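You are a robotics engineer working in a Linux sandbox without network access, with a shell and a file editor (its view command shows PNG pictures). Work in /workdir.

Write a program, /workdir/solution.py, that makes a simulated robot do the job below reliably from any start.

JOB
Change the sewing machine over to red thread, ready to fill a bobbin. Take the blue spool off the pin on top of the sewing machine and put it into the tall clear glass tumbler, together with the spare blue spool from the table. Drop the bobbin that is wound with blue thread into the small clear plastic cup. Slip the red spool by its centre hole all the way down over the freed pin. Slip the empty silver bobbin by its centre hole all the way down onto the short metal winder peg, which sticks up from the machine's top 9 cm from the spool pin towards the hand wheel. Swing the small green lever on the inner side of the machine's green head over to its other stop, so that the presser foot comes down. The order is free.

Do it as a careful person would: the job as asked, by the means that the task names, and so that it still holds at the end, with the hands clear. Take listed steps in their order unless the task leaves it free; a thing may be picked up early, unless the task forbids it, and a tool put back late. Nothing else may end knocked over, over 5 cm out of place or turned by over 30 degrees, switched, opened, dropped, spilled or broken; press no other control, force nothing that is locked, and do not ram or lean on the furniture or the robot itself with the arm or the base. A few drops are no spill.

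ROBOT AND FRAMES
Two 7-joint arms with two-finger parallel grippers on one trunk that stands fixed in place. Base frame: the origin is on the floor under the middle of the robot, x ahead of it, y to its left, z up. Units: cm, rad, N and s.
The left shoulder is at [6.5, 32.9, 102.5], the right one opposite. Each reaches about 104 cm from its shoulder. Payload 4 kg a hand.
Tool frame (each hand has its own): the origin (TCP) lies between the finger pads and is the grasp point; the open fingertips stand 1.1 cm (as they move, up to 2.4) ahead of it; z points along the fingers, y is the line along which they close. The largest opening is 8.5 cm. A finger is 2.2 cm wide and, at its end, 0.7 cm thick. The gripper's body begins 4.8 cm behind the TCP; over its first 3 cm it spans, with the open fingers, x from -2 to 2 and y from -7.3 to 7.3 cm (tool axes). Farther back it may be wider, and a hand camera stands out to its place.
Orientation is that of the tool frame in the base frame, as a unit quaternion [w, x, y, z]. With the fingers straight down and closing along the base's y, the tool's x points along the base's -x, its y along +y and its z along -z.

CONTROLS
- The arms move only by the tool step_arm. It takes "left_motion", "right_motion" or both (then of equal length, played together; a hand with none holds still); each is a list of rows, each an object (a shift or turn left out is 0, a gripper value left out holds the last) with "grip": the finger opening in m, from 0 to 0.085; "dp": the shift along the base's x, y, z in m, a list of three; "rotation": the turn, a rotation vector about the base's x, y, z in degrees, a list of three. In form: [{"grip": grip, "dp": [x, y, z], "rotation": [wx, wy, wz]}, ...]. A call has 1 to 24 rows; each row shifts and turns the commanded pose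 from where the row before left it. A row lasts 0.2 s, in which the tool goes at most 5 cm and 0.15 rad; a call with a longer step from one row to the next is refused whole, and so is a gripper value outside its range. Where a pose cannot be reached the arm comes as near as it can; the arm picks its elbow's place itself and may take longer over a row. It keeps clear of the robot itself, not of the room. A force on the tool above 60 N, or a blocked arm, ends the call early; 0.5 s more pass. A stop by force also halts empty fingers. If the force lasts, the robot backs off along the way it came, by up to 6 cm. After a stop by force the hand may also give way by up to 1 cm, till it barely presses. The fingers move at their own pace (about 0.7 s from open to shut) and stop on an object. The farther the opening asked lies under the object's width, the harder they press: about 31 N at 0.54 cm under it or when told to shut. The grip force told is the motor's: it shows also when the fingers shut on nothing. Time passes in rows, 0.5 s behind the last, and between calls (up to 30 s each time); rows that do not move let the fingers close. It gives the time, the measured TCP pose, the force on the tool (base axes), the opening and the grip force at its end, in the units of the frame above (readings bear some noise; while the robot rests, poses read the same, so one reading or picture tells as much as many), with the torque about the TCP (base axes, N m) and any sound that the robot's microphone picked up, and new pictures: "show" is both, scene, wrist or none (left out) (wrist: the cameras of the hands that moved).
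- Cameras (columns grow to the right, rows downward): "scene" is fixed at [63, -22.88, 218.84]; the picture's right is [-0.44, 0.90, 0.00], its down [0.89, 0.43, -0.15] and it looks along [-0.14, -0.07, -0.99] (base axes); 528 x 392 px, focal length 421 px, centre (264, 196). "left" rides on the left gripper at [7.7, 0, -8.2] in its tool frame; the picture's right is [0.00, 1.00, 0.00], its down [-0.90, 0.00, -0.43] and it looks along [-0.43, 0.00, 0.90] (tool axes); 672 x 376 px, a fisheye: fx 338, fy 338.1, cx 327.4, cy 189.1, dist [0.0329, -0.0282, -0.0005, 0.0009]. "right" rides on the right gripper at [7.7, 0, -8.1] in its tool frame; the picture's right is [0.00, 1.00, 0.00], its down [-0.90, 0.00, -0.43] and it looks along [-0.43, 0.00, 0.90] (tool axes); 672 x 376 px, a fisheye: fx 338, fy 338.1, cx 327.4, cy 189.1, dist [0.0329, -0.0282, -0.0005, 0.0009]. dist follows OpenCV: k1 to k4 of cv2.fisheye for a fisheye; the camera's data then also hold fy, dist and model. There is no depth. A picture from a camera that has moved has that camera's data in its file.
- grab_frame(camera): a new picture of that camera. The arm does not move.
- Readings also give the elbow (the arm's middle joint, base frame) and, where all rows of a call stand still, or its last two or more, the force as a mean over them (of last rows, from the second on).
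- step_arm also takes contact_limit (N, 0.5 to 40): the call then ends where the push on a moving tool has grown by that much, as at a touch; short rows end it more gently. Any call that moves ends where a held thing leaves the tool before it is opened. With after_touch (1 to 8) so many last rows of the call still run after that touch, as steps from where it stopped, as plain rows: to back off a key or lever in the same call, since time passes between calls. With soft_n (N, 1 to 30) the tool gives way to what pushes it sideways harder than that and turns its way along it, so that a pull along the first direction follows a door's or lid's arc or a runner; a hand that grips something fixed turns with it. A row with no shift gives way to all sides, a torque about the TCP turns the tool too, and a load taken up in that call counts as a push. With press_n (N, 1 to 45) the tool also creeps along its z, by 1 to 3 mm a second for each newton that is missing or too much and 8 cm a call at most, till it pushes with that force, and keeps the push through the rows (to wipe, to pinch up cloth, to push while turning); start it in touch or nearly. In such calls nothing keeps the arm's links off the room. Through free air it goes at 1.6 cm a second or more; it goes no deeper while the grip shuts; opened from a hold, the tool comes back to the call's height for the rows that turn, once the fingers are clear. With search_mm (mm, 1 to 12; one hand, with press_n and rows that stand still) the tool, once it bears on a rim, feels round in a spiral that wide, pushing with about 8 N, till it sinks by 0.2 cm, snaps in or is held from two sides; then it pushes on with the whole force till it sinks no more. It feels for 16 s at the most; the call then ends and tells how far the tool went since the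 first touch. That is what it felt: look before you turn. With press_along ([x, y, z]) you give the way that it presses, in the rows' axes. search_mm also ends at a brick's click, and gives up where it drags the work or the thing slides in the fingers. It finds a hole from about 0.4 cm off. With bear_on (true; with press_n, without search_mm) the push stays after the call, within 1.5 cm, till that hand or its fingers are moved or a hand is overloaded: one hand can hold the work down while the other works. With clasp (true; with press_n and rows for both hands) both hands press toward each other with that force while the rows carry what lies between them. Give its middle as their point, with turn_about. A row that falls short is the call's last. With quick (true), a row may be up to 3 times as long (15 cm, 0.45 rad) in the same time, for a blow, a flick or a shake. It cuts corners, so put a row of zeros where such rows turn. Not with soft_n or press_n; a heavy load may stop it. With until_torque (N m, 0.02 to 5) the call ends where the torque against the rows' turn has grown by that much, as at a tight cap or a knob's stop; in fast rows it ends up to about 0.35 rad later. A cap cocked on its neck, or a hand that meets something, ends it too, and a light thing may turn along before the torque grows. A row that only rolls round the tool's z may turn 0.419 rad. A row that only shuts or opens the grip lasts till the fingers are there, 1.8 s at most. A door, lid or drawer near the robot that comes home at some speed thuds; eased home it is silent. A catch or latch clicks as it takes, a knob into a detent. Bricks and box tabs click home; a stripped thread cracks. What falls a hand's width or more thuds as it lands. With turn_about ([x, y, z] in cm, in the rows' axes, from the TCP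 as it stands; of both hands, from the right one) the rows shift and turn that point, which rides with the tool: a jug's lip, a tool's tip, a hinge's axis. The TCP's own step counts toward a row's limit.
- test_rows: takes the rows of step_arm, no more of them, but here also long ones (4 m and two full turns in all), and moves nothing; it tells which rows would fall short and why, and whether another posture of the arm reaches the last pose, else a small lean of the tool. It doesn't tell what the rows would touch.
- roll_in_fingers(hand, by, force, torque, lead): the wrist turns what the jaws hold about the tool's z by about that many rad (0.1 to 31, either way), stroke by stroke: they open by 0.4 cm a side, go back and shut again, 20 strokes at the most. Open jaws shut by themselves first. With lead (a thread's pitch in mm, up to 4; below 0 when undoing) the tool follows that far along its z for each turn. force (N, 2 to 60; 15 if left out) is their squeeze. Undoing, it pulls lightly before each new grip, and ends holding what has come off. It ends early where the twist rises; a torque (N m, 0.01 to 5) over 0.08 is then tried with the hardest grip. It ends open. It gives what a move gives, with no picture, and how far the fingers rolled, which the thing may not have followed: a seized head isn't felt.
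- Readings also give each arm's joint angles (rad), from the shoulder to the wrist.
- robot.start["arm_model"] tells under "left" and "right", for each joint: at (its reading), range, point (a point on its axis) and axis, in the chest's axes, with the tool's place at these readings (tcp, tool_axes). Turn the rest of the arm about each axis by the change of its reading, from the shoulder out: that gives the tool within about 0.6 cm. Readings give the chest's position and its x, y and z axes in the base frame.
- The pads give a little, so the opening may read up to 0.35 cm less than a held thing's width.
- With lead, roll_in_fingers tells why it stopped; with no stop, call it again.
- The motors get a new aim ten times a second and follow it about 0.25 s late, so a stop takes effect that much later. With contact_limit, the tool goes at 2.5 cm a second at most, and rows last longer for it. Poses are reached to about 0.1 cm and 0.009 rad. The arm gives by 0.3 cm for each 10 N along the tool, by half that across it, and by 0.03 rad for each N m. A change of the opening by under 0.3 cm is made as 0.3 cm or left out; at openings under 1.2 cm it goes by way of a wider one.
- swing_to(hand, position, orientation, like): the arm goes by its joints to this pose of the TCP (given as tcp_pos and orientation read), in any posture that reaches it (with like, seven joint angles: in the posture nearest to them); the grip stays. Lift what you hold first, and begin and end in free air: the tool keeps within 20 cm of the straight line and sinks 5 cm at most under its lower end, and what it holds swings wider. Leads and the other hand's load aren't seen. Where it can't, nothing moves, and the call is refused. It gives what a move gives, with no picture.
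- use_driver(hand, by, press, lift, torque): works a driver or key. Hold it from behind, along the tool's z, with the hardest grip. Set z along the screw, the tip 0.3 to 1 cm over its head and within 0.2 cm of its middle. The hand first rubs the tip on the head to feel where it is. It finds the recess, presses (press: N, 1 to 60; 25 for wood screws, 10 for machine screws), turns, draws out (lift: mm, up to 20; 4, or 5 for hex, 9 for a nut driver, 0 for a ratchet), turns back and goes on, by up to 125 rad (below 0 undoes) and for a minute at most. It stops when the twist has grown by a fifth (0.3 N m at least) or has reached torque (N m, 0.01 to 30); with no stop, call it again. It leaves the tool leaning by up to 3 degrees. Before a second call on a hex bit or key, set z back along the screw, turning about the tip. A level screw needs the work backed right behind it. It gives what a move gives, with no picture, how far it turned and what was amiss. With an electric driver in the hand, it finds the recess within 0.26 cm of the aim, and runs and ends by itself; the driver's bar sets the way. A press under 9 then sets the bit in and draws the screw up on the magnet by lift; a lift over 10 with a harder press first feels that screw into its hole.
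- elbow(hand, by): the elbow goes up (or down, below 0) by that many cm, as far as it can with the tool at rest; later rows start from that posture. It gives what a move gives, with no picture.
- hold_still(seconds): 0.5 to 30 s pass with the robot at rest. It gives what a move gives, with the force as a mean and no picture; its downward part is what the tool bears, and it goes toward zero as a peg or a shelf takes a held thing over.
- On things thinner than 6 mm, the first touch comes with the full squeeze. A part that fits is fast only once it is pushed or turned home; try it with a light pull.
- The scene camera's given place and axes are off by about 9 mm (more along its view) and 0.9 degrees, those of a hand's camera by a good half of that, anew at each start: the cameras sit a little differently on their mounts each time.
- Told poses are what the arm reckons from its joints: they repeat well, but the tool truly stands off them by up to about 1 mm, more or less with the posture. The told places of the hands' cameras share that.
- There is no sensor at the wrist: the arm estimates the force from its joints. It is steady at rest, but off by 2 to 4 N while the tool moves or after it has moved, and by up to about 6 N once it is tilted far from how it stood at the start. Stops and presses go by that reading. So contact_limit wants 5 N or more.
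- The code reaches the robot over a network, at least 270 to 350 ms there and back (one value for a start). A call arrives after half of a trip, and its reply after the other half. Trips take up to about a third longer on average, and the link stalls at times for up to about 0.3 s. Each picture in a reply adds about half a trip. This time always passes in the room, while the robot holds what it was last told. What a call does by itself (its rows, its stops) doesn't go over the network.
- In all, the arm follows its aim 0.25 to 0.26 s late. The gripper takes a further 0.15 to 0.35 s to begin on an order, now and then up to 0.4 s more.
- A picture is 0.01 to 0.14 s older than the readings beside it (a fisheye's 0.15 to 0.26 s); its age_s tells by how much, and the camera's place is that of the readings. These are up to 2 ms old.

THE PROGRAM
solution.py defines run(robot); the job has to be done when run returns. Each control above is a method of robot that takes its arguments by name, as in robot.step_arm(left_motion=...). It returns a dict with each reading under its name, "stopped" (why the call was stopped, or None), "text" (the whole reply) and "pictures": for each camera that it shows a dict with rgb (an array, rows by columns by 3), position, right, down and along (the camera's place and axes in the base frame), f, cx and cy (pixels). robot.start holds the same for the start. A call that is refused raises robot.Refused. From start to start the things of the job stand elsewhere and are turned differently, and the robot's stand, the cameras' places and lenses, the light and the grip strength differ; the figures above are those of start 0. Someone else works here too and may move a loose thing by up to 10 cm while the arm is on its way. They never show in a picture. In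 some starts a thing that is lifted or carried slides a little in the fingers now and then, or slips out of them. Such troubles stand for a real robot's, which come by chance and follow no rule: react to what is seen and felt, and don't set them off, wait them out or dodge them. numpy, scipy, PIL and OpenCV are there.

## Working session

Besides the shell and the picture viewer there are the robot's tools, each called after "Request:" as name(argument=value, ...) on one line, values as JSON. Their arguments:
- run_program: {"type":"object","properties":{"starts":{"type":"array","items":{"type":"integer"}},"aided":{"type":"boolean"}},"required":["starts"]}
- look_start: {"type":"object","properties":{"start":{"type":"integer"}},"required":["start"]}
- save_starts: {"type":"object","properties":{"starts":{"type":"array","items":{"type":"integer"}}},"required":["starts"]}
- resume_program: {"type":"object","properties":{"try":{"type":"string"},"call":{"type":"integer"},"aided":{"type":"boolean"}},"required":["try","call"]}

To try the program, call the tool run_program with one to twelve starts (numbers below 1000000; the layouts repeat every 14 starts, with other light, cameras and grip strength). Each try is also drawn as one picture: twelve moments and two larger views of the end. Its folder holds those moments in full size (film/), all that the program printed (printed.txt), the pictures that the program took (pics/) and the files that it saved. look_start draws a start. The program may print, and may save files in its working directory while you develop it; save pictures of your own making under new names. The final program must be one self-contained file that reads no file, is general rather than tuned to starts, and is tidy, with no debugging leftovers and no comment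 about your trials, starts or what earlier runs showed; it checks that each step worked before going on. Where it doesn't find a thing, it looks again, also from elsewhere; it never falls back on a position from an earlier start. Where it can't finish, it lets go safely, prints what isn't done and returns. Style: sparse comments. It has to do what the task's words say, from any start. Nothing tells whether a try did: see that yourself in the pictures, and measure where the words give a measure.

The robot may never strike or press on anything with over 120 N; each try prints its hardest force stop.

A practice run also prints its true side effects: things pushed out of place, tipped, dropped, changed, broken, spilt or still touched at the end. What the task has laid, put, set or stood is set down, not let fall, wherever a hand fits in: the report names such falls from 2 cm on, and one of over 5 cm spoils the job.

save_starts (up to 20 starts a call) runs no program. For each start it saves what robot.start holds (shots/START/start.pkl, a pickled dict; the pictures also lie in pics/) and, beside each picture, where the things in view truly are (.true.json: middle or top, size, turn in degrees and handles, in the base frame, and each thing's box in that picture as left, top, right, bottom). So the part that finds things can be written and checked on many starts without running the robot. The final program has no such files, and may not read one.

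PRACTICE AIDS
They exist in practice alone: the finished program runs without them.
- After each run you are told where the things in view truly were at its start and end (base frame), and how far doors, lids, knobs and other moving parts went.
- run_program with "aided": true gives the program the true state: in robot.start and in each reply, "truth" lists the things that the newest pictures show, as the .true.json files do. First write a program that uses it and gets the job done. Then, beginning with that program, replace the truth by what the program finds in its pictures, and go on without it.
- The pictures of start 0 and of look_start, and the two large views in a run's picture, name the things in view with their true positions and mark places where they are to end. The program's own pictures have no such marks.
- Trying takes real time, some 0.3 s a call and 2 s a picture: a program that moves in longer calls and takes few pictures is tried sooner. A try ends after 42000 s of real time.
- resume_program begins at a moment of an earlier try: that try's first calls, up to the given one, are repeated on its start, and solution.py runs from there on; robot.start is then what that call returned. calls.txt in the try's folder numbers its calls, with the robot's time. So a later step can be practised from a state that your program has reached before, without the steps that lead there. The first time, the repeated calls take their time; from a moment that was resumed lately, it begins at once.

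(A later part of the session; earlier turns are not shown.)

```bash
cd /workdir/dev; cat parts/20_kin.py parts/25_see.py
```

```text
# ---------------------------------------------------------------- shapes and kinematics

def finger_reach(opening):
    """How far the fingertips stand ahead of the TCP."""
    return np.sqrt(5.75 ** 2 - (opening / 2 - 0.57) ** 2) - 3.3


def hand_spheres(opening):
    """The hand as rows of x, y, z, radius in the tool frame; the radii include a margin."""
    y, tip = opening / 2, finger_reach(opening)
    half = [(x, y + 0.35, tip - back, 0.42) for x in (-0.75, 0.75) for back in (0.35, 1.3, 2.3)]
    half += [(0, y + 0.9, tip - 1.3, 0.65), (0, y + 1.1, tip - 2.3, 0.8)]
    half += [(x, y + out, tip - back, 1.0) for x in (-0.6, 0.6) for out, back in ((0.8, 3.4), (1.6, 4.3), (2.4, 5.1))]
    half += [(0, y / 2 + 3.8, (tip - 12.6) / 2, 1.9), (0, 5.3, -7.6, 2.0), (0, y / 2 + 1.2, -4.6, 2.5)]
    half += [(8.4, 1.8, -10.3, 2.8), (6.3, 2.3, -16.3, 3.2)]
    middle = [(0, 0, -9.5, 4.6), (-3.8, 0, -10.6, 3.2)] + [(0, 0, z, 5.3) for z in (-14, -19, -25)]
    pads = np.array(half[:8])
    return np.vstack([pads, pads * [1, -1, 1, 1], half[8:], np.array(half[8:]) * [1, -1, 1, 1], middle])


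def box_gap(points, boxes):
    boxes = np.asarray(boxes, np.float32)
    gap = np.full(points.shape[:-1], np.inf, np.float32)
    x, y, z = np.moveaxis(points.astype(np.float32), -1, 0)
    for box in boxes:
        square = 0
        for v, low, high in zip((x, y, z), box[0::2], box[1::2]):
            square = square + np.maximum(np.maximum(low - v, v - high), 0) ** 2
        gap = np.minimum(gap, square)
    return np.sqrt(gap)


def segment_gap(points, a, b):
    along = np.clip(np.sum((points - a) * (b - a), -1) / np.sum((b - a) ** 2, -1), 0, 1)
    return np.linalg.norm(points - a - along[..., None] * (b - a), axis=-1)


def glide(p0, r0, p1, r1, shift=4.0, angle=0.14):
    """Poses along straight moves, the first left out; a leading batch axis stays in front."""
    spin = turn_between(r0, r1)
    n = int(np.ceil(max(np.linalg.norm(p1 - p0, axis=-1).max() / shift,
                        np.linalg.norm(spin, axis=-1).max() / angle, 1)))
    shares = np.arange(1, n + 1) / n
    return (np.stack([p0 + s * (p1 - p0) for s in shares], -2),
            np.stack([turn(s * spin) @ r0 for s in shares], -3))


class Chain:
    """Kinematics of one arm, for many postures at once."""

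    def __init__(self, model, chest):
        self.low, self.high = np.array(model['range']).T
        self.points, self.axes = np.array(model['point']) + chest, unit(np.array(model['axis']))
        self.tcp = np.array(model['tcp']) + chest
        self.tool = Rotation.from_matrix(np.array(model['tool_axes']).T).as_matrix()
        stretched = self.forward(-np.array([model['at']]))
        self.tcp, self.tool, self.points, self.axes = (part[0] for part in stretched)
        self.shoulder = self.points[1]

    def forward(self, q):
        """TCP, tool axes, joint points and joint axes."""
        r, t = np.tile(np.eye(3), (len(q), 1, 1)), np.zeros((len(q), 3))
        points, axes = [], []
        for point, axis, angle in zip(self.points, self.axes, q.T):
            points.append(r @ point + t)
            axes.append(r @ axis)
            k = np.cross(np.eye(3), axis)
            r = r @ (np.eye(3) + np.sin(angle)[:, None, None] * k + (1 - np.cos(angle))[:, None, None] * (k @ k))
            t = points[-1] - r @ point
        return r @ self.tcp + t, r @ self.tool, np.stack(points, 1), np.stack(axes, 1)

    def follow(self, q, p, r, rounds=2):
        """Least joint motion to the poses, as the robot makes it, and what is left of the way."""
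        for _ in range(rounds):
            tcp, tool, points, axes = self.forward(q)
            error = np.hstack([(p - tcp) / 30, np.cross(tool, r, axis=-2).sum(-1) / 2])
            jac = np.concatenate([np.cross(axes, tcp[:, None] - points) / 30, axes], 2)
            gram = np.swapaxes(jac, 1, 2) @ jac + 1e-4 * np.eye(6)
            step = (jac @ np.linalg.solve(gram, error[..., None]))[..., 0]
            q = q + step / np.maximum(1, np.abs(step).max(1, keepdims=True) / 0.4)
        return q, np.linalg.norm(error, axis=1)

    def postures(self, p, r):
        """Postures with the elbow up for each pose, and the pose that each belongs to."""
        upper, fore = np.diff(self.points[[1, 3, 5], 2])
        swivels = rad(np.arange(-75, 76, 15))
        owner = np.repeat(np.arange(len(p)), len(swivels))
        swivel = np.tile(swivels, len(p))[:, None]
        line = p[owner] - (self.tcp[2] - self.points[5, 2]) * r[owner, :, 2] - self.shoulder
        span = np.linalg.norm(line, axis=1, keepdims=True)
        keep = (span[:, 0] > 26) & (span[:, 0] < upper + fore - 0.2)
        owner, swivel, line, span = owner[keep], swivel[keep], line[keep], span[keep]
        if not len(owner):
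            return np.zeros((0, 7)), owner
        along = (upper ** 2 - fore ** 2 + span ** 2) / (2 * span)
        side = unit(np.cross(UP, line))
        out = np.cos(swivel) * np.cross(unit(line), side) + np.sin(swivel) * side
        elbow = along * unit(line) + np.sqrt(upper ** 2 - along ** 2) * out
        a, b = unit(elbow), unit(line - elbow)
        hinge = unit(np.cross(a, b))
        top = Rotation.from_matrix(np.stack([np.cross(hinge, a), hinge, a], 2))
        low = np.stack([np.cross(hinge, b), hinge, b], 1)
        wrist = Rotation.from_matrix(low @ r[owner] @ self.tool.T)
        bend = np.arccos(np.sum(a * b, 1, keepdims=True))
        both = [[e, e * [1, -1, 1] + [np.pi, 0, np.pi]] for e in (top.as_euler('ZYZ'), wrist.as_euler('ZYZ'))]
        q = np.vstack([np.hstack([s, bend, w]) for s in both[0] for w in both[1]])
        q = (q * np.sign(self.axes.sum(1)) + np.pi) % (2 * np.pi) - np.pi
        owner = np.tile(owner, 4)
        keep = self.slack(q) > 0
        q, miss = self.follow(q[keep], p[owner[keep]], r[owner[keep]], 4)
        return q[miss < 0.01], owner[keep][miss < 0.01]

    def slack(self, q):
        """How far the joints stay from their ends and the elbow from being straight."""
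        return np.minimum(np.minimum(q - self.low, self.high - q).min(-1) - 0.08, q[..., 3] - 0.3)

    @staticmethod
    def link_spheres(points):
        shoulder, elbow, wrist = points[:, 1], points[:, 3], points[:, 5]
        centres = [shoulder + s * (elbow - shoulder) for s in np.linspace(0.2, 1, 6)]
        centres += [elbow + s * (wrist - elbow) for s in np.linspace(0.25, 1, 4)]
        return np.stack(centres, 1), np.array([7, 7, 7, 7, 7, 8.5, 6.5, 6.5, 6.5, 7])


@dataclass(eq=False)
class Thing:
    kind: Kind
    centre: np.ndarray
    axis: np.ndarray = field(default_factory=UP.copy)
    held: bool = False

    @property
    def upright(self):
        return abs(self.axis[2]) > 0.9

    @property
    def top(self):
        return self.centre + self.axis * self.kind.height / 2

    @property
    def foot(self):
        return self.centre - self.axis * self.kind.height / 2

    def gap(self, points):
        along = (points - self.centre) @ self.axis
        across = np.linalg.norm(points - self.centre - along[..., None] * self.axis, axis=-1)
        return np.hypot(np.maximum(np.abs(along) - self.kind.height / 2, 0), np.maximum(across - self.kind.radius, 0))


class World:
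    """Where the machine and the loose things are believed to be."""

    def __init__(self, origin, yaw):
        self.origin, self.yaw, self.things = origin, yaw, []

    @property
    def axes(self):
        return turn(self.yaw * UP)

    def to_base(self, points):
        return np.asarray(points, float) @ self.axes.T + self.origin

    def to_machine(self, points):
        return (points - self.origin) @ self.axes

    def gap(self, points, skip=()):
        boxes = ROOM_BOXES + [box for name, box in MACHINE_BOXES.items() if name not in skip]
        gap = box_gap(self.to_machine(points), boxes)
        low = points[..., 2] < 125
        near, rest = points[low], gap[low]
        for thing in self.things:
            if not thing.held and thing not in skip:
                rest = np.minimum(rest, thing.gap(near))
        gap[low] = rest
        return gap


# ---------------------------------------------------------------- finding things

def ramp(values, low, high):
    return np.clip((values - low) / (high - low), 0, 1)


def logs(colours):
    return np.log(colours + 6)


def level_grid(xs, ys, z):
    return np.stack([*np.meshgrid(xs, ys), np.full((len(ys), len(xs)), z)], -1)


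def find_machine(picture):
    """The machine's rough place by its cream top and green tray on the wood, and how well that fits."""
    xs, ys, near = np.arange(-60, 160.0), np.arange(-160, 160.0), np.arange(-48, 49.0)
    white = logs(np.percentile(picture.rgb[..., 1], 97))
    patches = [(109, [(-15, 22, -3, 7)]), (87, [(8, 34, 11, 19), (24, 34, -7, 11)]),
               (TABLE_Z, [(-24, 39, 20, 30), (-24, 7, 12, 20), (35, 39, -10, 20), (-20, 34, -15, -8)])]
    maps = []
    for k, (z, _) in enumerate(patches):
        grid = level_grid(xs, ys, z)
        red, green, _ = np.moveaxis(logs(picture.colours(grid)), -1, 0)
        pale = ramp(green, white - 0.6, white - 0.3) * ramp(red - green, -0.1, -0.04)
        likeness = (pale, ramp(green - red, 0.04, 0.12), ramp(red - green, 0.08, 0.18))[k]
        maps.append(np.where(picture.frames(grid), np.maximum(likeness, 0.4 * pale), 0.3).astype(np.float32))
    best = (0, None, None)
    for yaw in rad(np.arange(0, 360, 3)):
        local = level_grid(near, near, 0) @ turn(yaw * UP)
        score = 1
        for likeness, (_, boxes) in zip(maps, patches):
            inside = (box_gap(local, [(*box, -1, 1) for box in boxes]) == 0).astype(np.float32)
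            score = score * cv2.filter2D(likeness, -1, inside / inside.sum())
        row, column = np.unravel_index(score.argmax(), score.shape)
        if score.max() > best[0]:
            best = (score.max(), np.array([xs[column], ys[row], 0]), yaw)
    return best


def spokes_of(thing, eye):
    """The thing's axis turned toward the eye, and directions round it, starting toward the eye."""
    view = eye - thing.centre
    axis = thing.axis if view @ thing.axis > 0 else -thing.axis
    facing = unit(np.cross(axis, np.cross(view, axis) + 1e-4))
    angles = np.linspace(0, 2 * np.pi, 48, endpoint=False)[:, None]
    return axis, np.cos(angles) * facing + np.sin(angles) * np.cross(axis, facing)


def past_top(thing, axis, points, eye):
    """Which points the eye sees beside the thing's near end."""
    end = thing.centre + axis * (thing.kind.height / 2 - thing.kind.flange)
    share = ((end - points) @ axis) / ((eye - points) @ axis)
    crossing = points + share[:, None] * (eye - points)
    return (share > 1) | (np.linalg.norm(crossing - end, axis=1) > thing.kind.radius + 0.12)


def outline(thing, eye):
    """Points on the edges that the eye sees of the thing, the edges' directions there, and weights."""
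    kind = thing.kind
    axis, spokes = spokes_of(thing, eye)
    round_it, end = np.cross(axis, spokes), axis * kind.height / 2
    if not kind.hole:
        return thing.centre + end + (kind.rim or kind.radius) * spokes, round_it, np.ones(len(spokes))
    near, far, lip = thing.centre + end, thing.centre - end, kind.flange * axis
    facing = spokes @ (eye - thing.centre) > kind.radius
    open_end = unit(eye - near) @ axis > 0.3
    parts = [(near + kind.radius * spokes - facing[:, None] * lip, round_it, facing | open_end),
             (near + kind.hole * spokes, round_it, np.full(len(spokes), 0.7 * open_end))]
    lower = [(far + kind.radius * spokes, round_it, 0.6 * facing), (far + lip + kind.core * spokes, round_it, 0.6 * facing)]
    grazing = kind.core / max(spokes[0] @ (eye - thing.centre), kind.core)
    for sign in (-1, 1):
        side = grazing * spokes[0] + sign * np.sqrt(1 - grazing ** 2) * round_it[0]
        line = np.linspace(far + 2 * lip, near - 2 * lip, int(3 * kind.height)) + kind.core * side
        lower.append((line, np.tile(axis, (len(line), 1)), np.full(len(line), 0.6 * (grazing < 1))))
    parts += [(points, along, weights * past_top(thing, axis, points, eye)) for points, along, weights in lower]
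    return tuple(np.concatenate(column) for column in zip(*parts))


def settle(picture, thing, freedoms, inertia=0.01):
    """Fits the thing's outline to the picture, and tells from 0 to 1 how well it fits.

    Each row of freedoms is a shift and a turn by which the thing may be off either way.
    """
    freedoms = np.array(freedoms, float)
    grid = np.stack(np.meshgrid(*[np.linspace(-1, 1, 9)] * len(freedoms)), -1).reshape(-1, len(freedoms))
    thing, moved, fit = replace(thing), np.zeros(len(freedoms)), 0.0
    for scale in (1, 0.4, 0.15, 0.05, 0.02):
        points, along, weights = outline(thing, picture.position)
        keep = (weights > 0) & picture.shows(points)
        if weights[keep].sum() < 0.4 * weights.sum():
            return thing, 0.0
        points, along, weights = points[keep], along[keep], weights[keep] / weights[keep].sum()
        pixels = picture.project(points)
        across = unit(picture.project(points + 0.01 * along) - pixels) @ [[0, 1], [-1, 0]]
        nudges = freedoms[:, None, :3] + np.cross(freedoms[:, None, 3:], points - thing.centre)
        effect = np.sum((picture.project(points + 0.01 * nudges) - pixels) * across, -1) * 100 * scale
        blur = max(0.8, np.abs(effect).max() / 7)
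        span = np.ceil(np.abs(effect).sum(0).max() + 4 * blur)
        profile = picture.sample(pixels[:, None] + np.arange(-span, span + 0.1, 0.25)[:, None] * across[:, None])
        if thing.kind.rim:
            blur = max(blur, 0.1 * picture.focal[0] / np.linalg.norm(thing.top - picture.position))
            bend = ndimage.gaussian_filter1d(profile.mean(-1), 4 * blur, order=2) * (4 * blur) ** 2
            contrast = 3 * np.maximum(-thing.kind.rim_shade * bend, 0)
        else:
            contrast = np.linalg.norm(ndimage.gaussian_filter1d(profile, 4 * blur, 1, order=1), axis=-1) * 4 * blur
        match = contrast / (contrast + 2 + 0.08 * profile.mean((1, 2))[:, None])
        at = 4 * (grid @ effect + span)
        rows, left = np.arange(len(points)), at.astype(int)
        fits = (match[rows, left] + (at - left) * np.diff(match)[rows, left]) @ weights
        best = np.argmax(fits - inertia * np.sum((moved + scale * grid) ** 2, 1))
        step, moved, fit = scale * grid[best] @ freedoms, moved + scale * grid[best], fits[best]
        thing.centre, thing.axis = thing.centre + step[:3], turn(step[3:]) @ thing.axis
    return thing, float(fit)


def sliding(distance):
    return distance * np.eye(6)[:2]


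def ring_places(picture, world, radius, z, area):
    """Likely middles of level circles within an area of the machine frame, best first."""
    grid = world.to_base(level_grid(np.arange(*area[:2], 0.1), np.arange(*area[2:], 0.1), z))
    plan = cv2.GaussianBlur(logs(picture.colours(grid)), (0, 0), 0.8)
    down, right = np.gradient(plan, axis=(0, 1))
    slope = right + 1j * down
    usable = picture.frames(grid) & (np.linalg.norm(grid - picture.position, axis=-1) < 58)
    grain = usable * (slope ** 2).sum(-1) / ((np.abs(slope) ** 2).sum(-1) + 0.025 ** 2)
    near = 0.1 * np.arange(-int(10 * radius) - 4, int(10 * radius) + 5)
    offsets = near + 1j * near[:, None]
    ring = np.exp(-0.5 * ((np.abs(offsets) - radius) / 0.12) ** 2)
    kernel = ring * np.exp(2j * np.angle(offsets)) / ring.sum()
    score = sum(cv2.filter2D(part(grain), -1, part(kernel)) for part in (np.real, np.imag))
    peaks = (score == ndimage.maximum_filter(score, 15)) & (score > 0.2)
    return grid[peaks][np.argsort(-score[peaks])], np.sort(score[peaks])[::-1]


def looks(picture, thing):
    """Logarithmic colours of a reel's end, its hole and its thread; the last is None where it is hidden."""
    kind, eye = thing.kind, picture.position
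    axis, spokes = spokes_of(thing, eye)
    near = thing.centre + axis * kind.height / 2
    face = np.median(picture.colours(near + 0.68 * kind.radius * spokes), 0)
    hole = np.percentile(picture.colours(near + 0.5 * kind.hole * spokes), 30, axis=0)
    lengths = np.linspace(-1, 1, 9)[:, None, None] * (kind.height / 2 - kind.flange - 0.15)
    side = (thing.centre + lengths * axis + 0.87 * kind.radius * spokes[np.arange(-5, 6)]).reshape(-1, 3)
    side = side[past_top(thing, axis, side, eye) & picture.shows(side)]
    slanted = unit(eye - near) @ axis < (0.95 if kind.height > 2 else 0.87)
    return logs(face), logs(hole), logs(np.median(picture.colours(side), 0)) if slanted and len(side) > 15 else None
```

```bash
cd /workdir/dev; cat parts/30_arm.py; cat lib.py truth.py
```

```text
# ---------------------------------------------------------------- moving the arms

@dataclass
class Option:
    """One way to do a step: the hand's poses, of which the first lies in free air."""
    poses: list
    cost: float = 0.0
    note: object = None


@dataclass
class Plan:
    arm: object
    option: Option
    posture: np.ndarray
    cost: float
    route: list = None


class Arm:
    def __init__(self, link, side, world):
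        self.link, self.side, self.world = link, side, world
        start = link.robot.start
        self.chain = Chain(start['arm_model'][side], np.array(start['chest position']))
        self.aim = self.pose
        self.other = self.load = None
        self.random = np.random.default_rng(0)

    def reading(self, name):
        return np.array(self.link.last[f'{self.side}_{name}'])

    @property
    def pose(self):
        w, x, y, z = self.reading('orientation')
        return self.reading('tcp_pos'), Rotation.from_quat([x, y, z, w]).as_matrix()

    @property
    def q(self):
        return self.reading('joint angles')

    @property
    def opening(self):
        return float(self.reading('opening'))

    def spheres(self, opening=None, loaded=False):
        spheres = hand_spheres(self.opening if opening is None else opening)
        if loaded and self.load:
            kind = self.load.kind
            ends = [self.load.centre + s * max(kind.height / 2 - 1, 0) * self.load.axis for s in (-1, 1)]
            spheres = np.vstack([spheres, [(*end, kind.radius + 0.5) for end in ends]])
        return spheres

    def hand_gap(self, p, r, spheres, skip=()):
        centres = p[..., None, :] + spheres[:, :3] @ np.swapaxes(r, -1, -2)
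        return (self.world.gap(centres, skip) - spheres[:, 3]).min(-1)

    def body_gap(self, q):
        """Clearance of the links from the room, and of links and hand from the robot itself."""
        p, r, points, _ = self.chain.forward(q)
        links, radii = Chain.link_spheres(points)
        gap = (self.world.gap(links) - radii).min(1)
        hand = p[:, None] + np.array([[0, 0, -4], [0, 0, -13], [0, 0, -22], [8, 0, -10]]) @ np.swapaxes(r, 1, 2)
        body, radii = np.concatenate([links, hand], 1), np.r_[radii, 7.5, 6, 6, 7]
        gap = np.minimum(gap, (box_gap(body, ROBOT_BOXES) - radii).min(1))
        shoulder, foot = self.chain.shoulder, self.chain.shoulder - 30 * UP
        for a, b in ((shoulder, foot), (shoulder, points[:, 3:4])):
            gap = np.minimum(gap, (segment_gap(body[:, -4:], a, b) - radii[-4:] - 7).min(1))
        tcp, _, far, _ = self.other.chain.forward(self.other.q[None])
        line = [far[0, 1] - 30 * UP, far[0, 1], far[0, 3], far[0, 5], tcp[0]]
        for a, b, radius in zip(line, line[1:], (7, 8, 8, 12)):
            gap = np.minimum(gap, (segment_gap(body, a, b) - radii - radius).min(1))
        return gap

    def rehearse(self, q, p, r):
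        """Follows each row of poses from its posture: the cost (inf where it fails), the last postures."""
        q, worst = q.copy(), np.zeros(len(q))
        for k in range(p.shape[1]):
            live = np.isfinite(worst)
            if not live.any():
                break
            moved, miss = self.chain.follow(q[live], p[live, k], r[live, k], 3)
            slack, gap = self.chain.slack(moved), self.body_gap(moved)
            jump = np.abs(moved - q[live]).max(1)
            cost = 6 * np.maximum(0.35 - slack, 0) + 0.3 * np.maximum(5 - gap, 0) + 4 * np.maximum(jump - 0.25, 0)
            cost[(miss > 0.01) | (slack < 0) | (gap < 0) | (jump > 0.6)] = np.inf
            worst[live], q[live] = np.maximum(worst[live], cost), moved
        return worst, q

    def routes_to(self, p1, r1):
        """Straight moves from here to a pose: direct, or over a raised level."""
        p0, r0 = self.aim
        yield [(p1, r1)]
        front = self.world.axes[:, 1]
        for level in (100, 108, 116, 124):
            a, b = (np.r_[p[:2], max(p[2], level)] for p in (p0, p1))
            if level > min(p0[2], p1[2]):
                yield [(a, r0), (b, r1), (p1, r1)]
                ahead = [p + front * max(24 - self.world.to_machine(p)[1], 0) for p in (a, b)]
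                yield [(a, r0), (ahead[0], r0), (ahead[1], r1), (b, r1), (p1, r1)]

    def route_is_clear(self, p, r):
        spheres = self.spheres(loaded=True)
        margin = np.minimum(1.5, np.minimum(*(np.linalg.norm(p - end, axis=-1) for end in (self.aim[0], p[-1]))) / 4)
        leeway = min(0, self.hand_gap(*self.aim, spheres))
        return np.all(self.hand_gap(p, r, spheres) >= margin + leeway - 0.05)

    def plans(self, options, opening, skip, arrive=True):
        """The workable options with their postures, cheapest first."""
        p = np.array([[pose[0] for pose in option.poses] for option in options])
        r = np.array([[pose[1] for pose in option.poses] for option in options])
        legs = [(p[:, :1], r[:, :1])] + [glide(p[:, k], r[:, k], p[:, k + 1], r[:, k + 1], 3.0) for k in range(p.shape[1] - 1)]
        p, r = (np.concatenate(part, 1) for part in zip(*legs))
        spheres = self.spheres(opening)
        gap = self.hand_gap(p, r, spheres, skip).min(1)
        raised = spheres.copy()
        raised[:16, 3] = -2
        cost = np.array([option.cost for option in options])
        cost += 0.8 * np.maximum(2 - self.hand_gap(p, r, raised, skip).min(1), 0)
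        free = np.flatnonzero(gap > -0.08)
        if not len(free):
            return []
        q, owner = self.chain.postures(p[free, 0], r[free, 0])
        owner = free[owner]
        total = cost[owner] + 0.5 * np.abs(q - self.q).max(1) + 0.2 * np.abs(q - self.q).sum(1)
        best = np.argsort(total)[:600]
        q, owner, total = q[best], owner[best], total[best]
        total += self.rehearse(q, p[owner], r[owner])[0] + 0.5
        found = [Plan(self, options[owner[k]], q[k], total[k]) for k in np.argsort(total)[:12] if np.isfinite(total[k])]
        for k in list(dict.fromkeys(owner[np.argsort(total)][:60 * arrive]))[:4]:
            for route in self.routes_to(p[k, 0], r[k, 0]):
                stops = [self.aim] + route
                way = [np.concatenate(part) for part in zip(*(glide(*a, *b) for a, b in zip(stops, stops[1:])))]
                if self.route_is_clear(*way):
                    strain, end = self.rehearse(self.q[None], way[0][None], way[1][None])
                    strain = strain[0] / 3 + self.rehearse(end, p[k:k + 1], r[k:k + 1])[0][0]
                    if np.isfinite(strain):
                        move = np.abs(end[0] - self.q)
                        found.append(Plan(self, options[k], end[0], cost[k] + strain + 0.5 * move.max() + 0.2 * move.sum(), route))
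                        break
        return sorted(found, key=lambda plan: plan.cost)

    def swing_is_clear(self, q0, q1, ends):
        shares = np.linspace(0, 1, int(np.abs(q1 - q0).max() / 0.05) + 2)[1:, None]
        q = q0 + shares * (q1 - q0)
        p, r = self.chain.forward(q)[:2]
        margin = np.minimum(3, np.min([np.linalg.norm(p - end, axis=1) for end in ends], 0) / 4) - 0.3
        return bool(np.all(self.body_gap(q) > -0.3) and np.all(self.hand_gap(p, r, self.spheres(loaded=True)) > margin))

    def joint_route(self, goal):
        """Postures that lead clear of everything to the goal, by as few detours as will do."""
        start = self.q
        ends = self.chain.forward(np.array([start, goal]))[0]
        if self.swing_is_clear(start, goal, ends):
            return [goal]
        raised = []
        for q in (start, goal):
            p, r = self.chain.forward(q[None])[:2]
            back = unit(np.r_[self.chain.shoulder[:2] - p[0, :2], 0])
            high, miss = self.chain.follow(q[None], p + 10 * UP + 6 * back, r, 8)
            good = miss[0] < 0.01 and self.chain.slack(high)[0] > 0 and self.swing_is_clear(q, high[0], ends)
            raised.append(high[0] if good else q)
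        if self.swing_is_clear(*raised, ends):
            return raised + [goal]
        shares = self.random.uniform(0.2, 0.8, (600, 1))
        vias = raised[0] + shares * (raised[1] - raised[0]) + self.random.normal(size=(600, 7)) * self.random.uniform(0.1, 0.8, (600, 1))
        vias = vias[self.chain.slack(vias) > 0]
        p, r = self.chain.forward(vias)[:2]
        vias = vias[(self.body_gap(vias) > 1) & (self.hand_gap(p, r, self.spheres(loaded=True)) > 4)]
        length = sum(np.linalg.norm((vias - q) * [2, 2, 2, 2, 1, 1, 1], axis=1) for q in raised)
        for via in vias[np.argsort(length)][:120]:
            if self.swing_is_clear(raised[0], via, ends) and self.swing_is_clear(via, raised[1], ends):
                return [raised[0], via, raised[1], goal]
        return None

    def swing(self, goal, pose=None):
        start = self.q
        if pose is None and np.abs(goal - start).max() < 0.01:
            return
        p, r = self.chain.forward(start + np.linspace(0, 1, 21)[:, None] * (goal - start))[:2]
        stray = np.linalg.norm(p - np.linspace(p[0], p[-1], 21), axis=1).max()
        if stray > 12 or p[:, 2].min() < min(p[0, 2], p[-1, 2]) - 3:
            self.swing((start + goal) / 2)
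            return self.swing(goal, pose)
        p, r = pose or (p[-1], r[-1])
        x, y, z, w = Rotation.from_matrix(r).as_quat().tolist()
        self.link.call('swing_to', hand=self.side, position=p.tolist(), orientation=[w, x, y, z], like=goal.tolist())
        self.aim = (p, r)
        self.check_arrival()

    def go(self, plan):
        """Brings the hand to the plan's first pose; False if there is no way."""
        if plan.route:
            self.move(*plan.route)
            return True
        route = self.joint_route(plan.posture)
        if route is None:
            return False
        try:
            for q in route[:-1]:
                self.swing(q)
            self.swing(route[-1], plan.option.poses[0])
        except self.link.robot.Refused:
            return False
        return True

    def check_arrival(self):
        stopped = self.link.last['stopped']
        p, r = self.pose
        if stopped or np.linalg.norm(p - self.aim[0]) > 0.8 or np.linalg.norm(turn_between(r, self.aim[1])) > 0.06:
            self.aim = (p, r)
            raise Trouble(f'the {self.side} hand did not arrive: {stopped}')

    def rows(self, poses, shift):
        rows = []
        for pose in poses:
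            if np.abs(pose[0] - self.aim[0]).max() + np.abs(pose[1] - self.aim[1]).max() < 1e-4:
                continue
            n = len(glide(*self.aim, *pose, shift)[0])
            rows += [{'dp': ((pose[0] - self.aim[0]) / 100 / n).tolist(),
                      'rotation': np.degrees(turn_between(self.aim[1], pose[1]) / n).tolist()} for _ in range(n)]
            self.aim = pose
        return rows

    def move(self, *poses, shift=4.0, grip=None):
        rows = self.rows(poses, shift) or [{}]
        if grip is not None:
            rows[0]['grip'] = grip / 100
        for k in range(0, len(rows), 24):
            if self.link.call('step_arm', **{f'{self.side}_motion': rows[k:k + 24]})['stopped']:
                break
        self.check_arrival()

    def feel(self, *poses, limit=8.0, shift=0.5):
        """A slow move that ends at a touch; tells whether there was one."""
        rows = self.rows(poses, shift) or [{}]
        for k in range(0, len(rows), 24):
            if self.link.call('step_arm', contact_limit=limit, **{f'{self.side}_motion': rows[k:k + 24]})['stopped']:
                self.aim = self.pose
                return True
        return False

    def shifted(self, offset):
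        return self.aim[0] + offset, self.aim[1]

    def grip(self, opening):
        self.link.call('step_arm', **{f'{self.side}_motion': [{'grip': float(np.clip(opening, 0, 8.5)) / 100}]})


class Link:
    """The robot, with its latest readings."""

    def __init__(self, robot):
        self.robot, self.last = robot, robot.start

    def call(self, control, **arguments):
        self.last = getattr(self.robot, control)(**arguments)
        return self.last


def reach(arms, options, opening=None, skip=()):
    """Picks the best option for the arms and brings that hand to its first pose."""
    plans = sorted((plan for arm in arms for plan in arm.plans(options, opening, skip)), key=lambda plan: plan.cost)
    for plan in plans[:8]:
        if plan.arm.go(plan):
            return plan.arm, plan.option
    raise Trouble('no clear way to reach it')
import numpy as np, pickle, glob, sys, cv2, time
np.set_printoptions(precision=2, suppress=True, linewidth=170)
def build(*names):
    import types
    m=types.ModuleType('sol'); sys.modules['sol']=m
    exec(compile(''.join(open(f'/workdir/dev/parts/{n}.py').read() for n in names),'sol','exec'),m.__dict__); return m
def sheet(ims,cols,f='/workdir/dev/z.png'):
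    H=max(i.shape[0] for i in ims);W=max(i.shape[1] for i in ims)
    ims=[cv2.copyMakeBorder(np.ascontiguousarray(i),0,H-i.shape[0]+2,0,W-i.shape[1]+2,0) for i in ims]
    while len(ims)%cols: ims.append(np.zeros_like(ims[0]))
    cv2.imwrite(f,np.vstack([np.hstack(ims[k:k+cols]) for k in range(0,len(ims),cols)]))
def bgr(logs,gain=1): return np.ascontiguousarray(np.clip(logs*gain,0,255).astype(np.uint8)[...,::-1])
def text(im,s,y=14): cv2.putText(im,s,(3,y),0,0.42,(0,255,255),1); return im

def runlog(f):
    d=pickle.load(open(f,'rb'))
    if isinstance(d,list): d=dict(log=d,origin=np.array([27,-87,0.]),yaw=0.)
    for e in d['log']:
        if 'png' in e['pic']: e['pic']['rgb']=cv2.imdecode(e['pic']['png'],1)
    return d
import pickle,numpy as np,json
def load(s):
    d=pickle.load(open(f'/workdir/shots/{s}/start.pkl','rb'))
    T={}
    for c in ['scene','left','right']:
        for t in json.load(open(f'/workdir/shots/{s}/pics/000_{c}.true.json'))['things']:
            key=(t['name'],tuple(t.get('centre',t.get('top'))))
            if key not in T: T[key]=t
    T=list(T.values())
    sp=[t for t in T if t['name']=='thread spool' and abs(t['centre'][2]-111.5)<1][0]
    a=np.radians(sp['yaw']-90)
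    o=np.array(sp['centre']);o[2]=0
    return d,T,o,a
if __name__=='__main__':
  np.set_printoptions(precision=1,suppress=True)
  for s in range(6,20):
    d,T,o,a=load(s)
    R=np.array([[np.cos(a),-np.sin(a),0],[np.sin(a),np.cos(a),0],[0,0,1]])
    f=lambda p:R.T@(np.array(p)-o)
    print('==',s,'pin',o,'yaw',np.degrees(a).round(),'robot',f([0,0,0])[:2],'Lsh',f([6,33,102])[:2],'Rsh',f([6,-33,102])[:2],'cam',f(d['pictures']['scene']['position']))
    if s>11:print('    ',' | '.join(f"{t['name'].replace('sewing machine ','')} {f(t.get('centre',t.get('top')))[:2]}" for t in T if t['name'] in('thread spool','bobbin','tumbler','dosing cup')))
```

```bash
cd /workdir/dev; cat parts/t_job.py 2>/dev/null || cat t_job.py
```

```text
import time, json
np.set_printoptions(precision=2, suppress=True, linewidth=160)
AZIMUTHS = rad(np.arange(0, 360, 15))

@dataclass
class Grasp:
    tilt: float
    across: float
    back: float
    height: float

    def pose(self, thing, azimuth):
        r = tool_axes(azimuth, self.tilt)
        hold = np.array([self.across, 0, finger_reach(2 * thing.kind.radius) - self.back])
        return thing.foot + self.height * UP - r @ hold, r

    def load(self, kind):
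        thing = Thing(kind, np.zeros(3))
        p, r = self.pose(thing, 0)
        return Thing(kind, -p @ r, UP @ r)

def carrying(load, centre, azimuth, lean=0.0):
    r = tool_axes(azimuth, np.arctan2(load.axis[0], -load.axis[2]) - lean)
    return centre - r @ load.centre, r

def up(pose, by): return pose[0] + by * UP, pose[1]

class Job:
    def __init__(s, robot):
        s.robot = robot; s.link = Link(robot)
        T = robot.start['truth']
        sp = [t for t in T if t['name'] == 'thread spool' and abs(t['centre'][2] - 111.5) < 1][0]
        s.world = w = World(np.r_[sp['centre'][:2], 0], rad(sp['yaw'] - 90))
        s.arms = [Arm(s.link, 'left', w), Arm(s.link, 'right', w)]
        s.arms[0].other, s.arms[1].other = s.arms[1], s.arms[0]
        s.names = {}; s.log = []
        for t in T:
            if t['name'] not in ('thread spool', 'bobbin', 'tumbler', 'dosing cup') or t['centre'][2] > 120: continue
            c = np.array(t['centre']); m = w.to_machine(c)
            n, k = {'tumbler': ('tumbler', TUMBLER), 'dosing cup': ('cup', CUP), 'bobbin': ('empty', EMPTY_BOBBIN) if m[0] < 20 else ('wound', BLUE_BOBBIN),
                    'thread spool': ('used', BLUE_SPOOL) if c[2] > 100 else ('red', RED_SPOOL) if m[0] < 15 else ('spare', BLUE_SPOOL)}[t['name']]
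            if c[2] < 100: c[2] = 80 + k.height / 2
            s.names[n] = Thing(k, c); w.things.append(s.names[n])
        print(list(s.names))
        s.log = []
    def look(s, arm, tag, thing=None):
        r = s.robot.grab_frame(camera=arm.side)
        s.log.append(dict(tag=tag, side=arm.side, pic=r['pictures'][arm.side], truth=r['truth'], pose=arm.pose, opening=arm.opening, t=s.link.last['t']))
        if thing is None: thing = next((t for t in s.world.things if t.held), None)
        for n, t in s.names.items():
            if t.held or t is thing: continue
            nm = {TUMBLER: 'tumbler', CUP: 'dosing cup', RED_SPOOL: 'thread spool', BLUE_SPOOL: 'thread spool'}.get(t.kind, 'bobbin')
            c = sorted([u for u in r['truth'] if u['name'] == nm and all(np.linalg.norm(u['centre'] - o.centre) > 0.6 and not (o.held and np.linalg.norm(u['centre'] - arm.pose[0]) < 7) for o in s.names.values() if o is not t)], key=lambda u: np.linalg.norm(u['centre'] - t.centre))
            if c and 0.3 < np.linalg.norm(c[0]['centre'] - t.centre) < 12:
                print('  MOVED', tag, n, c[0]['centre'] - t.centre, c[0]['tilt'], 't', s.link.last['t'], 'hand', arm.pose[0] - t.centre); t.centre = np.array(c[0]['centre'])
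        if thing is None: return
        nm = {TUMBLER: 'tumbler', CUP: 'dosing cup', RED_SPOOL: 'thread spool', BLUE_SPOOL: 'thread spool'}.get(thing.kind, 'bobbin')
        exp = arm.pose[0] + arm.pose[1] @ arm.load.centre if thing.held else thing.centre
        c = sorted([t for t in r['truth'] if t['name'] == nm], key=lambda t: np.linalg.norm(t['centre'] - exp))
        if not c: print(' ', tag, 'unseen'); return
        d = c[0]['centre'] - exp
        print(' ', tag, thing.kind.name, 'off', d, 'tilt', c[0]['tilt'], 'yaw', c[0]['yaw'], 'op', arm.opening, 'F', arm.reading('wrist_force'), 't', s.link.last['t'])
        if thing.held: print('      in tool', (c[0]['centre'] - arm.pose[0]) @ arm.pose[1], 'SLID' * int(np.linalg.norm(d) > 0.3))
        if thing.held and arm.opening < 1:
            thing.held = False; arm.load = None; thing.centre = np.array(c[0]['centre']); raise Trouble('LOST ' + str(c[0]) + s.link.last['text'])
        if np.linalg.norm(d) > 0.12:
            if thing.held: arm.load.centre = (c[0]['centre'] - arm.pose[0]) @ arm.pose[1]
            else: thing.centre = np.array(c[0]['centre'])
        return d
    def able(s, options, opening, skip):
        cost = {arm: min([p.cost for p in arm.plans(options, opening, skip, False)], default=np.inf) for arm in s.arms}
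        print('  able', [round(c, 1) for c in cost.values()])
        return cost
    def pick(s, thing, grasp, arms, lift=6.0, skip=()):
        opening = 2 * thing.kind.radius + 1.2
        for _ in range(3):
            options = []
            for az in AZIMUTHS:
                at = grasp.pose(thing, az); r = at[1]
                view = at[0] - 8 * r[:, 2] + 2 * UP
                view[2] = max(view[2], 95)
                options.append(Option([(view, r), up(at, 1 + thing.kind.height - grasp.height + 1.5), at, up(at, lift)], note=az))
            t0 = time.time()
            arm, option = reach(arms, options, opening, (thing, *skip))
            print('pick', thing.kind.name, arm.side, 'az', np.degrees(option.note - s.world.yaw).round(), 'q', arm.q, 'real', round(time.time() - t0, 1))
            arm.grip(opening)
            d = s.look(arm, 'view', thing)
            if d is not None and np.linalg.norm(d) > 0.5: continue
            arm.move(option.poses[1])
            d = s.look(arm, 'hover', thing)
            if d is not None and np.linalg.norm(d) > 0.5: arm.move(option.poses[0]); continue
            break
        at = option.poses[2]
        if arm.feel(at, limit=8): print('  touch', arm.pose[0] - at[0], s.link.last['stopped'])
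        arm.grip(0)
        arm.load = grasp.load(thing.kind); thing.held = True
        s.look(arm, 'gripped', thing)
        arm.move(option.poses[3], shift=1.5)
        s.look(arm, 'lifted', thing)
        return arm
    def let_go(s, arm, thing, extra=0.35):
        p, r = arm.pose
        arm.grip(2 * thing.kind.radius + extra)
        thing.centre, thing.held = p + r @ arm.load.centre, False
        arm.load = None
        s.look(arm, 'released', thing)
    def slip_options(s, load, foot, top):
        out = []
        for az in AZIMUTHS:
            at = carrying(load, foot + load.kind.height / 2 * UP, az)
            out.append(Option([up(at, top - foot[2] + 1.5), at], note=az))
        return out
    def thread(s, thing, grasp, foot, top, name):
        foot = s.world.to_base(foot)
        cost = s.able(s.slip_options(grasp.load(thing.kind), foot, top), 2 * thing.kind.radius + 0.5, (name,))
        arm = min(cost, key=cost.get)
        s.switch(arm)
        s.pick(thing, grasp, [arm])
        arm, option = reach([arm], s.slip_options(arm.load, foot, top), 2 * thing.kind.radius + 0.5, (name,))
        print('slip', 'az', np.degrees(option.note - s.world.yaw).round(), arm.q)
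        s.look(arm, 'above', thing)
        at = carrying(arm.load, foot + thing.kind.height / 2 * UP, option.note)
        arm.move((at[0] + (top - foot[2] + 1.5) * UP - (2.5 + thing.kind.radius * 1.2) * heading(option.note), at[1]), shift=2)
        s.look(arm, 'beside', thing)
        at = carrying(arm.load, foot + thing.kind.height / 2 * UP, option.note)
        arm.move(up(at, top - foot[2] + 1.5), up(at, top - foot[2] + 0.5), shift=1)
        d = s.look(arm, 'over', thing)
        at = carrying(arm.load, foot + thing.kind.height / 2 * UP, option.note)
        s.tap(arm, up(at, top - foot[2]), thing.kind.hole - 0.275)
        s.look(arm, 'in', thing)
        at = np.r_[arm.pose[0][:2], at[0][2]], at[1]
        if name == 'peg':
            for k in range(8):
                arm.aim = (np.r_[at[0][:2], at[0][2] - 0.2 - 0.25 * k], at[1]) if False else arm.aim
                goal = up(at, -0.3 - 0.25 * k)
                s.link.call('step_arm', **{arm.side + '_motion': arm.rows([goal], 0.25) + [{}, {}]})
                print('   press', arm.pose[0] - at[0], arm.reading('wrist_force'))
                if arm.pose[0][2] < at[0][2] + 0.2 and arm.reading('wrist_force')[2] > 14: break
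            s.link.call('step_arm', **{arm.side + '_motion': arm.rows([up(at, 0)], 0.5)})
        elif arm.feel(up(at, 0.03), limit=8, shift=0.4): print('  touch', arm.pose[0] - at[0], s.link.last['stopped'])
        s.look(arm, 'down', thing)
        s.let_go(arm, thing, 0.6)
        arm.move(option.poses[0], shift=2)
        arm.move(arm.shifted(-6 * arm.aim[1][:, 2]))
        s.look(arm, 'after', thing)
    def tap(s, arm, top, clearance):
        grid = 0.02 * (np.moveaxis(np.indices((41, 41)), 0, -1) - 20)
        far = np.linalg.norm(grid, axis=-1)
        belief = np.exp(-0.5 * (far / 0.05) ** 2) + 0.04 * np.exp(-0.5 * (far / 0.14) ** 2)
        level, spot, bias = None, np.array([clearance + 0.13, 0]), np.zeros(2)
        for k in range(40):
            at = top[0] + np.r_[spot - bias, level or 0], top[1]
            rows = arm.rows([up(arm.aim, max(0, at[0][2] + 0.5 - arm.aim[0][2]))], 0.5) + [{}] + arm.rows([up(at, 0.5), up(at, -0.42)], 0.2) + [{}, {}]
            s.link.call('step_arm', **{arm.side + '_motion': rows})
            p = arm.pose[0] - top[0]
            print('   tap', k, spot, p, arm.reading('wrist_force'), s.link.last['t'])
            if p[2] < (-0.3 if level is None else level - 0.1): return
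            level = p[2] if level is None else level
            bias += 0.4 * (p[:2] - spot)
            belief *= 1 - 0.9 * np.exp(-(np.linalg.norm(grid - p[:2], axis=-1) / clearance) ** 4)
            spot = grid.reshape(-1, 2)[ndimage.gaussian_filter(belief, 1.6).argmax()]
        raise Trouble('no hole')
    def view_options(s, point, distances, slants, azimuths=AZIMUTHS):
        out = []
        for d in distances:
            for slant in slants:
                for az in azimuths:
                    r = tool_axes(az, slant + rad(17))
                    out.append(Option([(point - d * tool_axes(az, slant)[:, 2] - r @ [7.7, 0, -8.2], r)], cost=2 * abs(slant - slants[0]) + 0.1 * abs(d - distances[0]), note=az))
        return out
    def survey(s):
        w = s.world
        point = w.to_base([-3, 1, 112])
        arm, option = reach(s.arms, s.view_options(point, [26], rad([20, 35, 5])))
        s.look(arm, 'machine')
        az = option.note
        for d, slant, turns in [(19, 20, [-35, -25]), (19, 20, [35, 25]), (24, 40, [0, 15, -15])]:
            try: reach([arm], s.view_options(point, [d, d + 3], rad([slant, slant + 12]), az + rad(turns)))
            except Trouble: print('no view'); continue
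            s.look(arm, 'machine')
        for x in (0, 18, 36):
            arm, option = reach([arm], s.view_options(w.to_base([x, 27, 82]), [34, 40, 46], rad([20, 35, 48])))
            s.look(arm, 'survey')
        print('survey done', s.link.last['t'])
    def tumbler_options(s, load, lean, side, azimuths=AZIMUTHS):
        out = []; t = s.names['tumbler']
        tilt = np.arctan2(load.axis[0], -load.axis[2]) - lean
        drop = 0.3 + max(0, np.degrees(tilt) - 15) * 0.06
        for az in azimuths:
            u = heading(az)
            centre = t.foot + side * u + (TUMBLER_FLOOR + drop + 1.5 * np.sin(lean)) * UP + 2.5 * (np.cos(lean) * UP + np.sin(lean) * u)
            at = carrying(load, centre, az, lean)
            out.append(Option([up(at, 8.7), at], note=az, cost=np.degrees(tilt) * 0.15))
        return out
    def blues(s):
        N = s.names; tum = N['tumbler']
        lean = rad(8); best = []
        for tilt in rad([0, 8, 16, 24, 30]):
            g = Grasp(tilt + lean, -0.65, 0.5, 4.5)
            cost = s.able(s.tumbler_options(g.load(BLUE_SPOOL), lean, -1.65), 3.3, (tum,))
            best += [(c, tilt, g, a) for a, c in cost.items()]
            if min(b[0] for b in best) < 7: break
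        _, tilt, g, arm = min(best, key=lambda b: b[0])
        s.switch(arm)
        s.pick(N['spare'], g, [arm], lift=10.5)
        az = s.put_in(arm, N['spare'], lean, -1.65, AZIMUTHS)
        hand = s.pick(N['used'], Grasp(rad(45), 0, 1.4, 3.7), s.arms, lift=5.2, skip=('pin',))
        spots = [s.world.to_base([x, y, 82.5]) for x in range(-10, 40, 4) for y in (24, 28, 32)]
        spots = [p for p in spots if s.world.gap(p[None] + 4 * UP)[0] > 5 and all(np.linalg.norm((t.centre - p)[:2]) > 7 + t.kind.radius for t in s.world.things if not t.held)]
        spots.sort(key=lambda p: np.linalg.norm((p - arm.chain.shoulder)[:2]))
        options = [Option([up(carrying(hand.load, p, a), 10), carrying(hand.load, p, a)], cost=0.3 * k) for k, p in enumerate(spots[:5]) for a in AZIMUTHS]
        hand, option = reach([hand], options, 4.0)
        s.look(hand, 'above', N['used'])
        hand.move(up(option.poses[1], 1.2))
        if hand.feel(up(option.poses[1], -0.03), limit=6): print('  touch')
        s.let_go(hand, N['used'], 1.0)
        hand.move(option.poses[0])
        if hand is not arm: s.park(hand)
        best = []
        for tilt in rad([4, 12, 20, 26, 32]):
            g = Grasp(tilt, 0.65, 0.5, 4.5)
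            cost = s.able(s.tumbler_options(g.load(BLUE_SPOOL), 0, 1.55, [az]), 3.3, (tum, N['spare']))
            best += [(cost[arm], tilt, g, arm)]
            if min(b[0] for b in best) < 7: break
        _, tilt, g, arm = min(best, key=lambda b: b[0])
        s.pick(N['used'], g, [arm], lift=10.5)
        s.put_in(arm, N['used'], 0, 1.55, [az])
        return arm
    def put_in(s, arm, thing, lean, side, azimuths):
        tum = s.names['tumbler']
        for _ in range(2):
            arm, option = reach([arm], s.tumbler_options(arm.load, lean, side, azimuths), 3.3, (tum, s.names['spare']))
            print('tumbler', 'az', np.degrees(option.note - s.world.yaw).round(), arm.q)
            d = s.look(arm, 'tumbler', tum)
            if d is None or np.linalg.norm(d) < 0.3: break
        if arm.feel(option.poses[1], limit=6): print('  touch', arm.pose[0] - option.poses[1][0], s.link.last['stopped'])
        s.look(arm, 'down', thing)
        s.let_go(arm, thing, 0.2)
        arm.move(option.poses[0], shift=1.5)
        s.look(arm, 'after', thing); s.look(arm, 'after', tum)
        print('  in tumbler', thing.centre - tum.foot)
        return option.note
    def park(s, arm):
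        sign = 1 if arm.side == 'left' else -1
        options = [Option([(np.array([x, sign * y, 122.]), tool_axes(az, rad(10)))], cost=0.05 * (x - y)) for x in (20, 30, 38) for y in (35, 50, 62) for az in AZIMUTHS[::2]]
        reach([arm], options)
    def cup(s):
        N = s.names; cup = N['cup']; best = []
        def options(load):
            return [Option([up(carrying(load, cup.foot + 4.9 * UP, az), 8), carrying(load, cup.foot + 4.9 * UP, az)], note=az) for az in AZIMUTHS]
        for tilt in rad([5, 20, 35, 45]):
            g = Grasp(tilt, -0.6 * tilt / rad(45), 0.5, 0.85)
            cost = s.able(options(g.load(BLUE_BOBBIN)), 2.6, (cup,))
            best += [(c + 3 * tilt, tilt, g, a) for a, c in cost.items()]
            if min(b[0] for b in best) < 7: break
        _, tilt, g, arm = min(best, key=lambda b: b[0])
        s.switch(arm)
        s.pick(N['wound'], g, [arm], lift=10.5)
        for _ in range(2):
            arm, option = reach([arm], options(arm.load), 2.6, (cup,))
            d = s.look(arm, 'cup', cup)
            if d is None or np.linalg.norm(d) < 0.3: break
        arm.move(option.poses[1], shift=1.5)
        s.let_go(arm, N['wound'], 0.4)
        arm.move(option.poses[0], shift=1.5)
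        s.look(arm, 'after', N['wound']); s.look(arm, 'after', cup)
    def switch(s, arm):
        o = arm.other
        if s.world.to_machine(o.pose[0])[1] < 42 and -30 < s.world.to_machine(o.pose[0])[0]: s.park(o)
    def lever(s):
        options = []
        for tilt in rad([55, 70]):
            for az in rad([-120, -105, -90, -75, -60, -45, -30]):
                r = tool_axes(s.world.yaw + az, tilt)
                def at(angle):
                    along, normal = np.array([0, np.cos(angle), np.sin(angle)]), np.array([0, -np.sin(angle), np.cos(angle)])
                    return s.world.to_base(LEVER_PIVOT + 4.1 * along + LEVER_RADIUS * normal) - r @ [-1.1, 0, finger_reach(0) - 0.1], r
                a = up(at(LEVER_UP), 1.5)
                options.append(Option([(a[0] - 9 * r[:, 2], r), a] + [at(x) for x in np.linspace(LEVER_UP, LEVER_DOWN - 0.02, 6)], cost=2 * abs(az + rad(80)), note=(az, tilt)))
        arm, option = reach(s.arms, options, 0, ('lever',))
        print('lever', arm.side, np.degrees(option.note), arm.q)
        arm.grip(0); s.look(arm, 'lever')
        arm.move(option.poses[1]); s.look(arm, 'lever')
        for pose in option.poses[2:]:
            arm.feel(pose, limit=30)
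            print('  ', arm.pose[0] - pose[0], arm.reading('wrist_force'), s.link.last['stopped'], [l for l in s.link.last['text'].split('\n') if 'sound' in l or 'heard' in l], [t['now'] for t in s.robot.grab_frame(camera=arm.side)['truth'] if 'lever' in t['name']])
        arm.move(arm.shifted(0.5 * UP), arm.shifted(1 * UP - 9 * arm.aim[1][:, 2]), shift=2); s.look(arm, 'lever done')

def run(robot):
    import pickle, traceback
    j = Job(robot); N = j.names
    for step in [j.survey, lambda: j.thread(N['empty'], Grasp(rad(45), -0.6, 0.5, 0.82), PEG_FOOT, PEG_TOP, 'peg'), j.blues, j.cup,
                 lambda: j.thread(N['red'], Grasp(rad(45), 0, 1.4, 3.7), PIN_FOOT, PIN_TOP, 'pin'), j.lever]:
        try: step()
        except Exception as e:
            print('TROUBLE', traceback.format_exc()[-1800:])
            for t in j.world.things: t.held = False
            for a in j.arms:
                try:
                    if a.load: a.grip(5); a.load = None
                    a.move(a.shifted(max(0, 100 - a.aim[0][2]) * UP)); j.look(a, 'trouble')
                except Exception: pass
    for e in j.log: e['pic'] = {k: v for k, v in e['pic'].items()}
    pickle.dump(dict(log=j.log, origin=j.world.origin, yaw=j.world.yaw), open('log.pkl', 'wb'))
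    print('done', j.link.last['t'])
```

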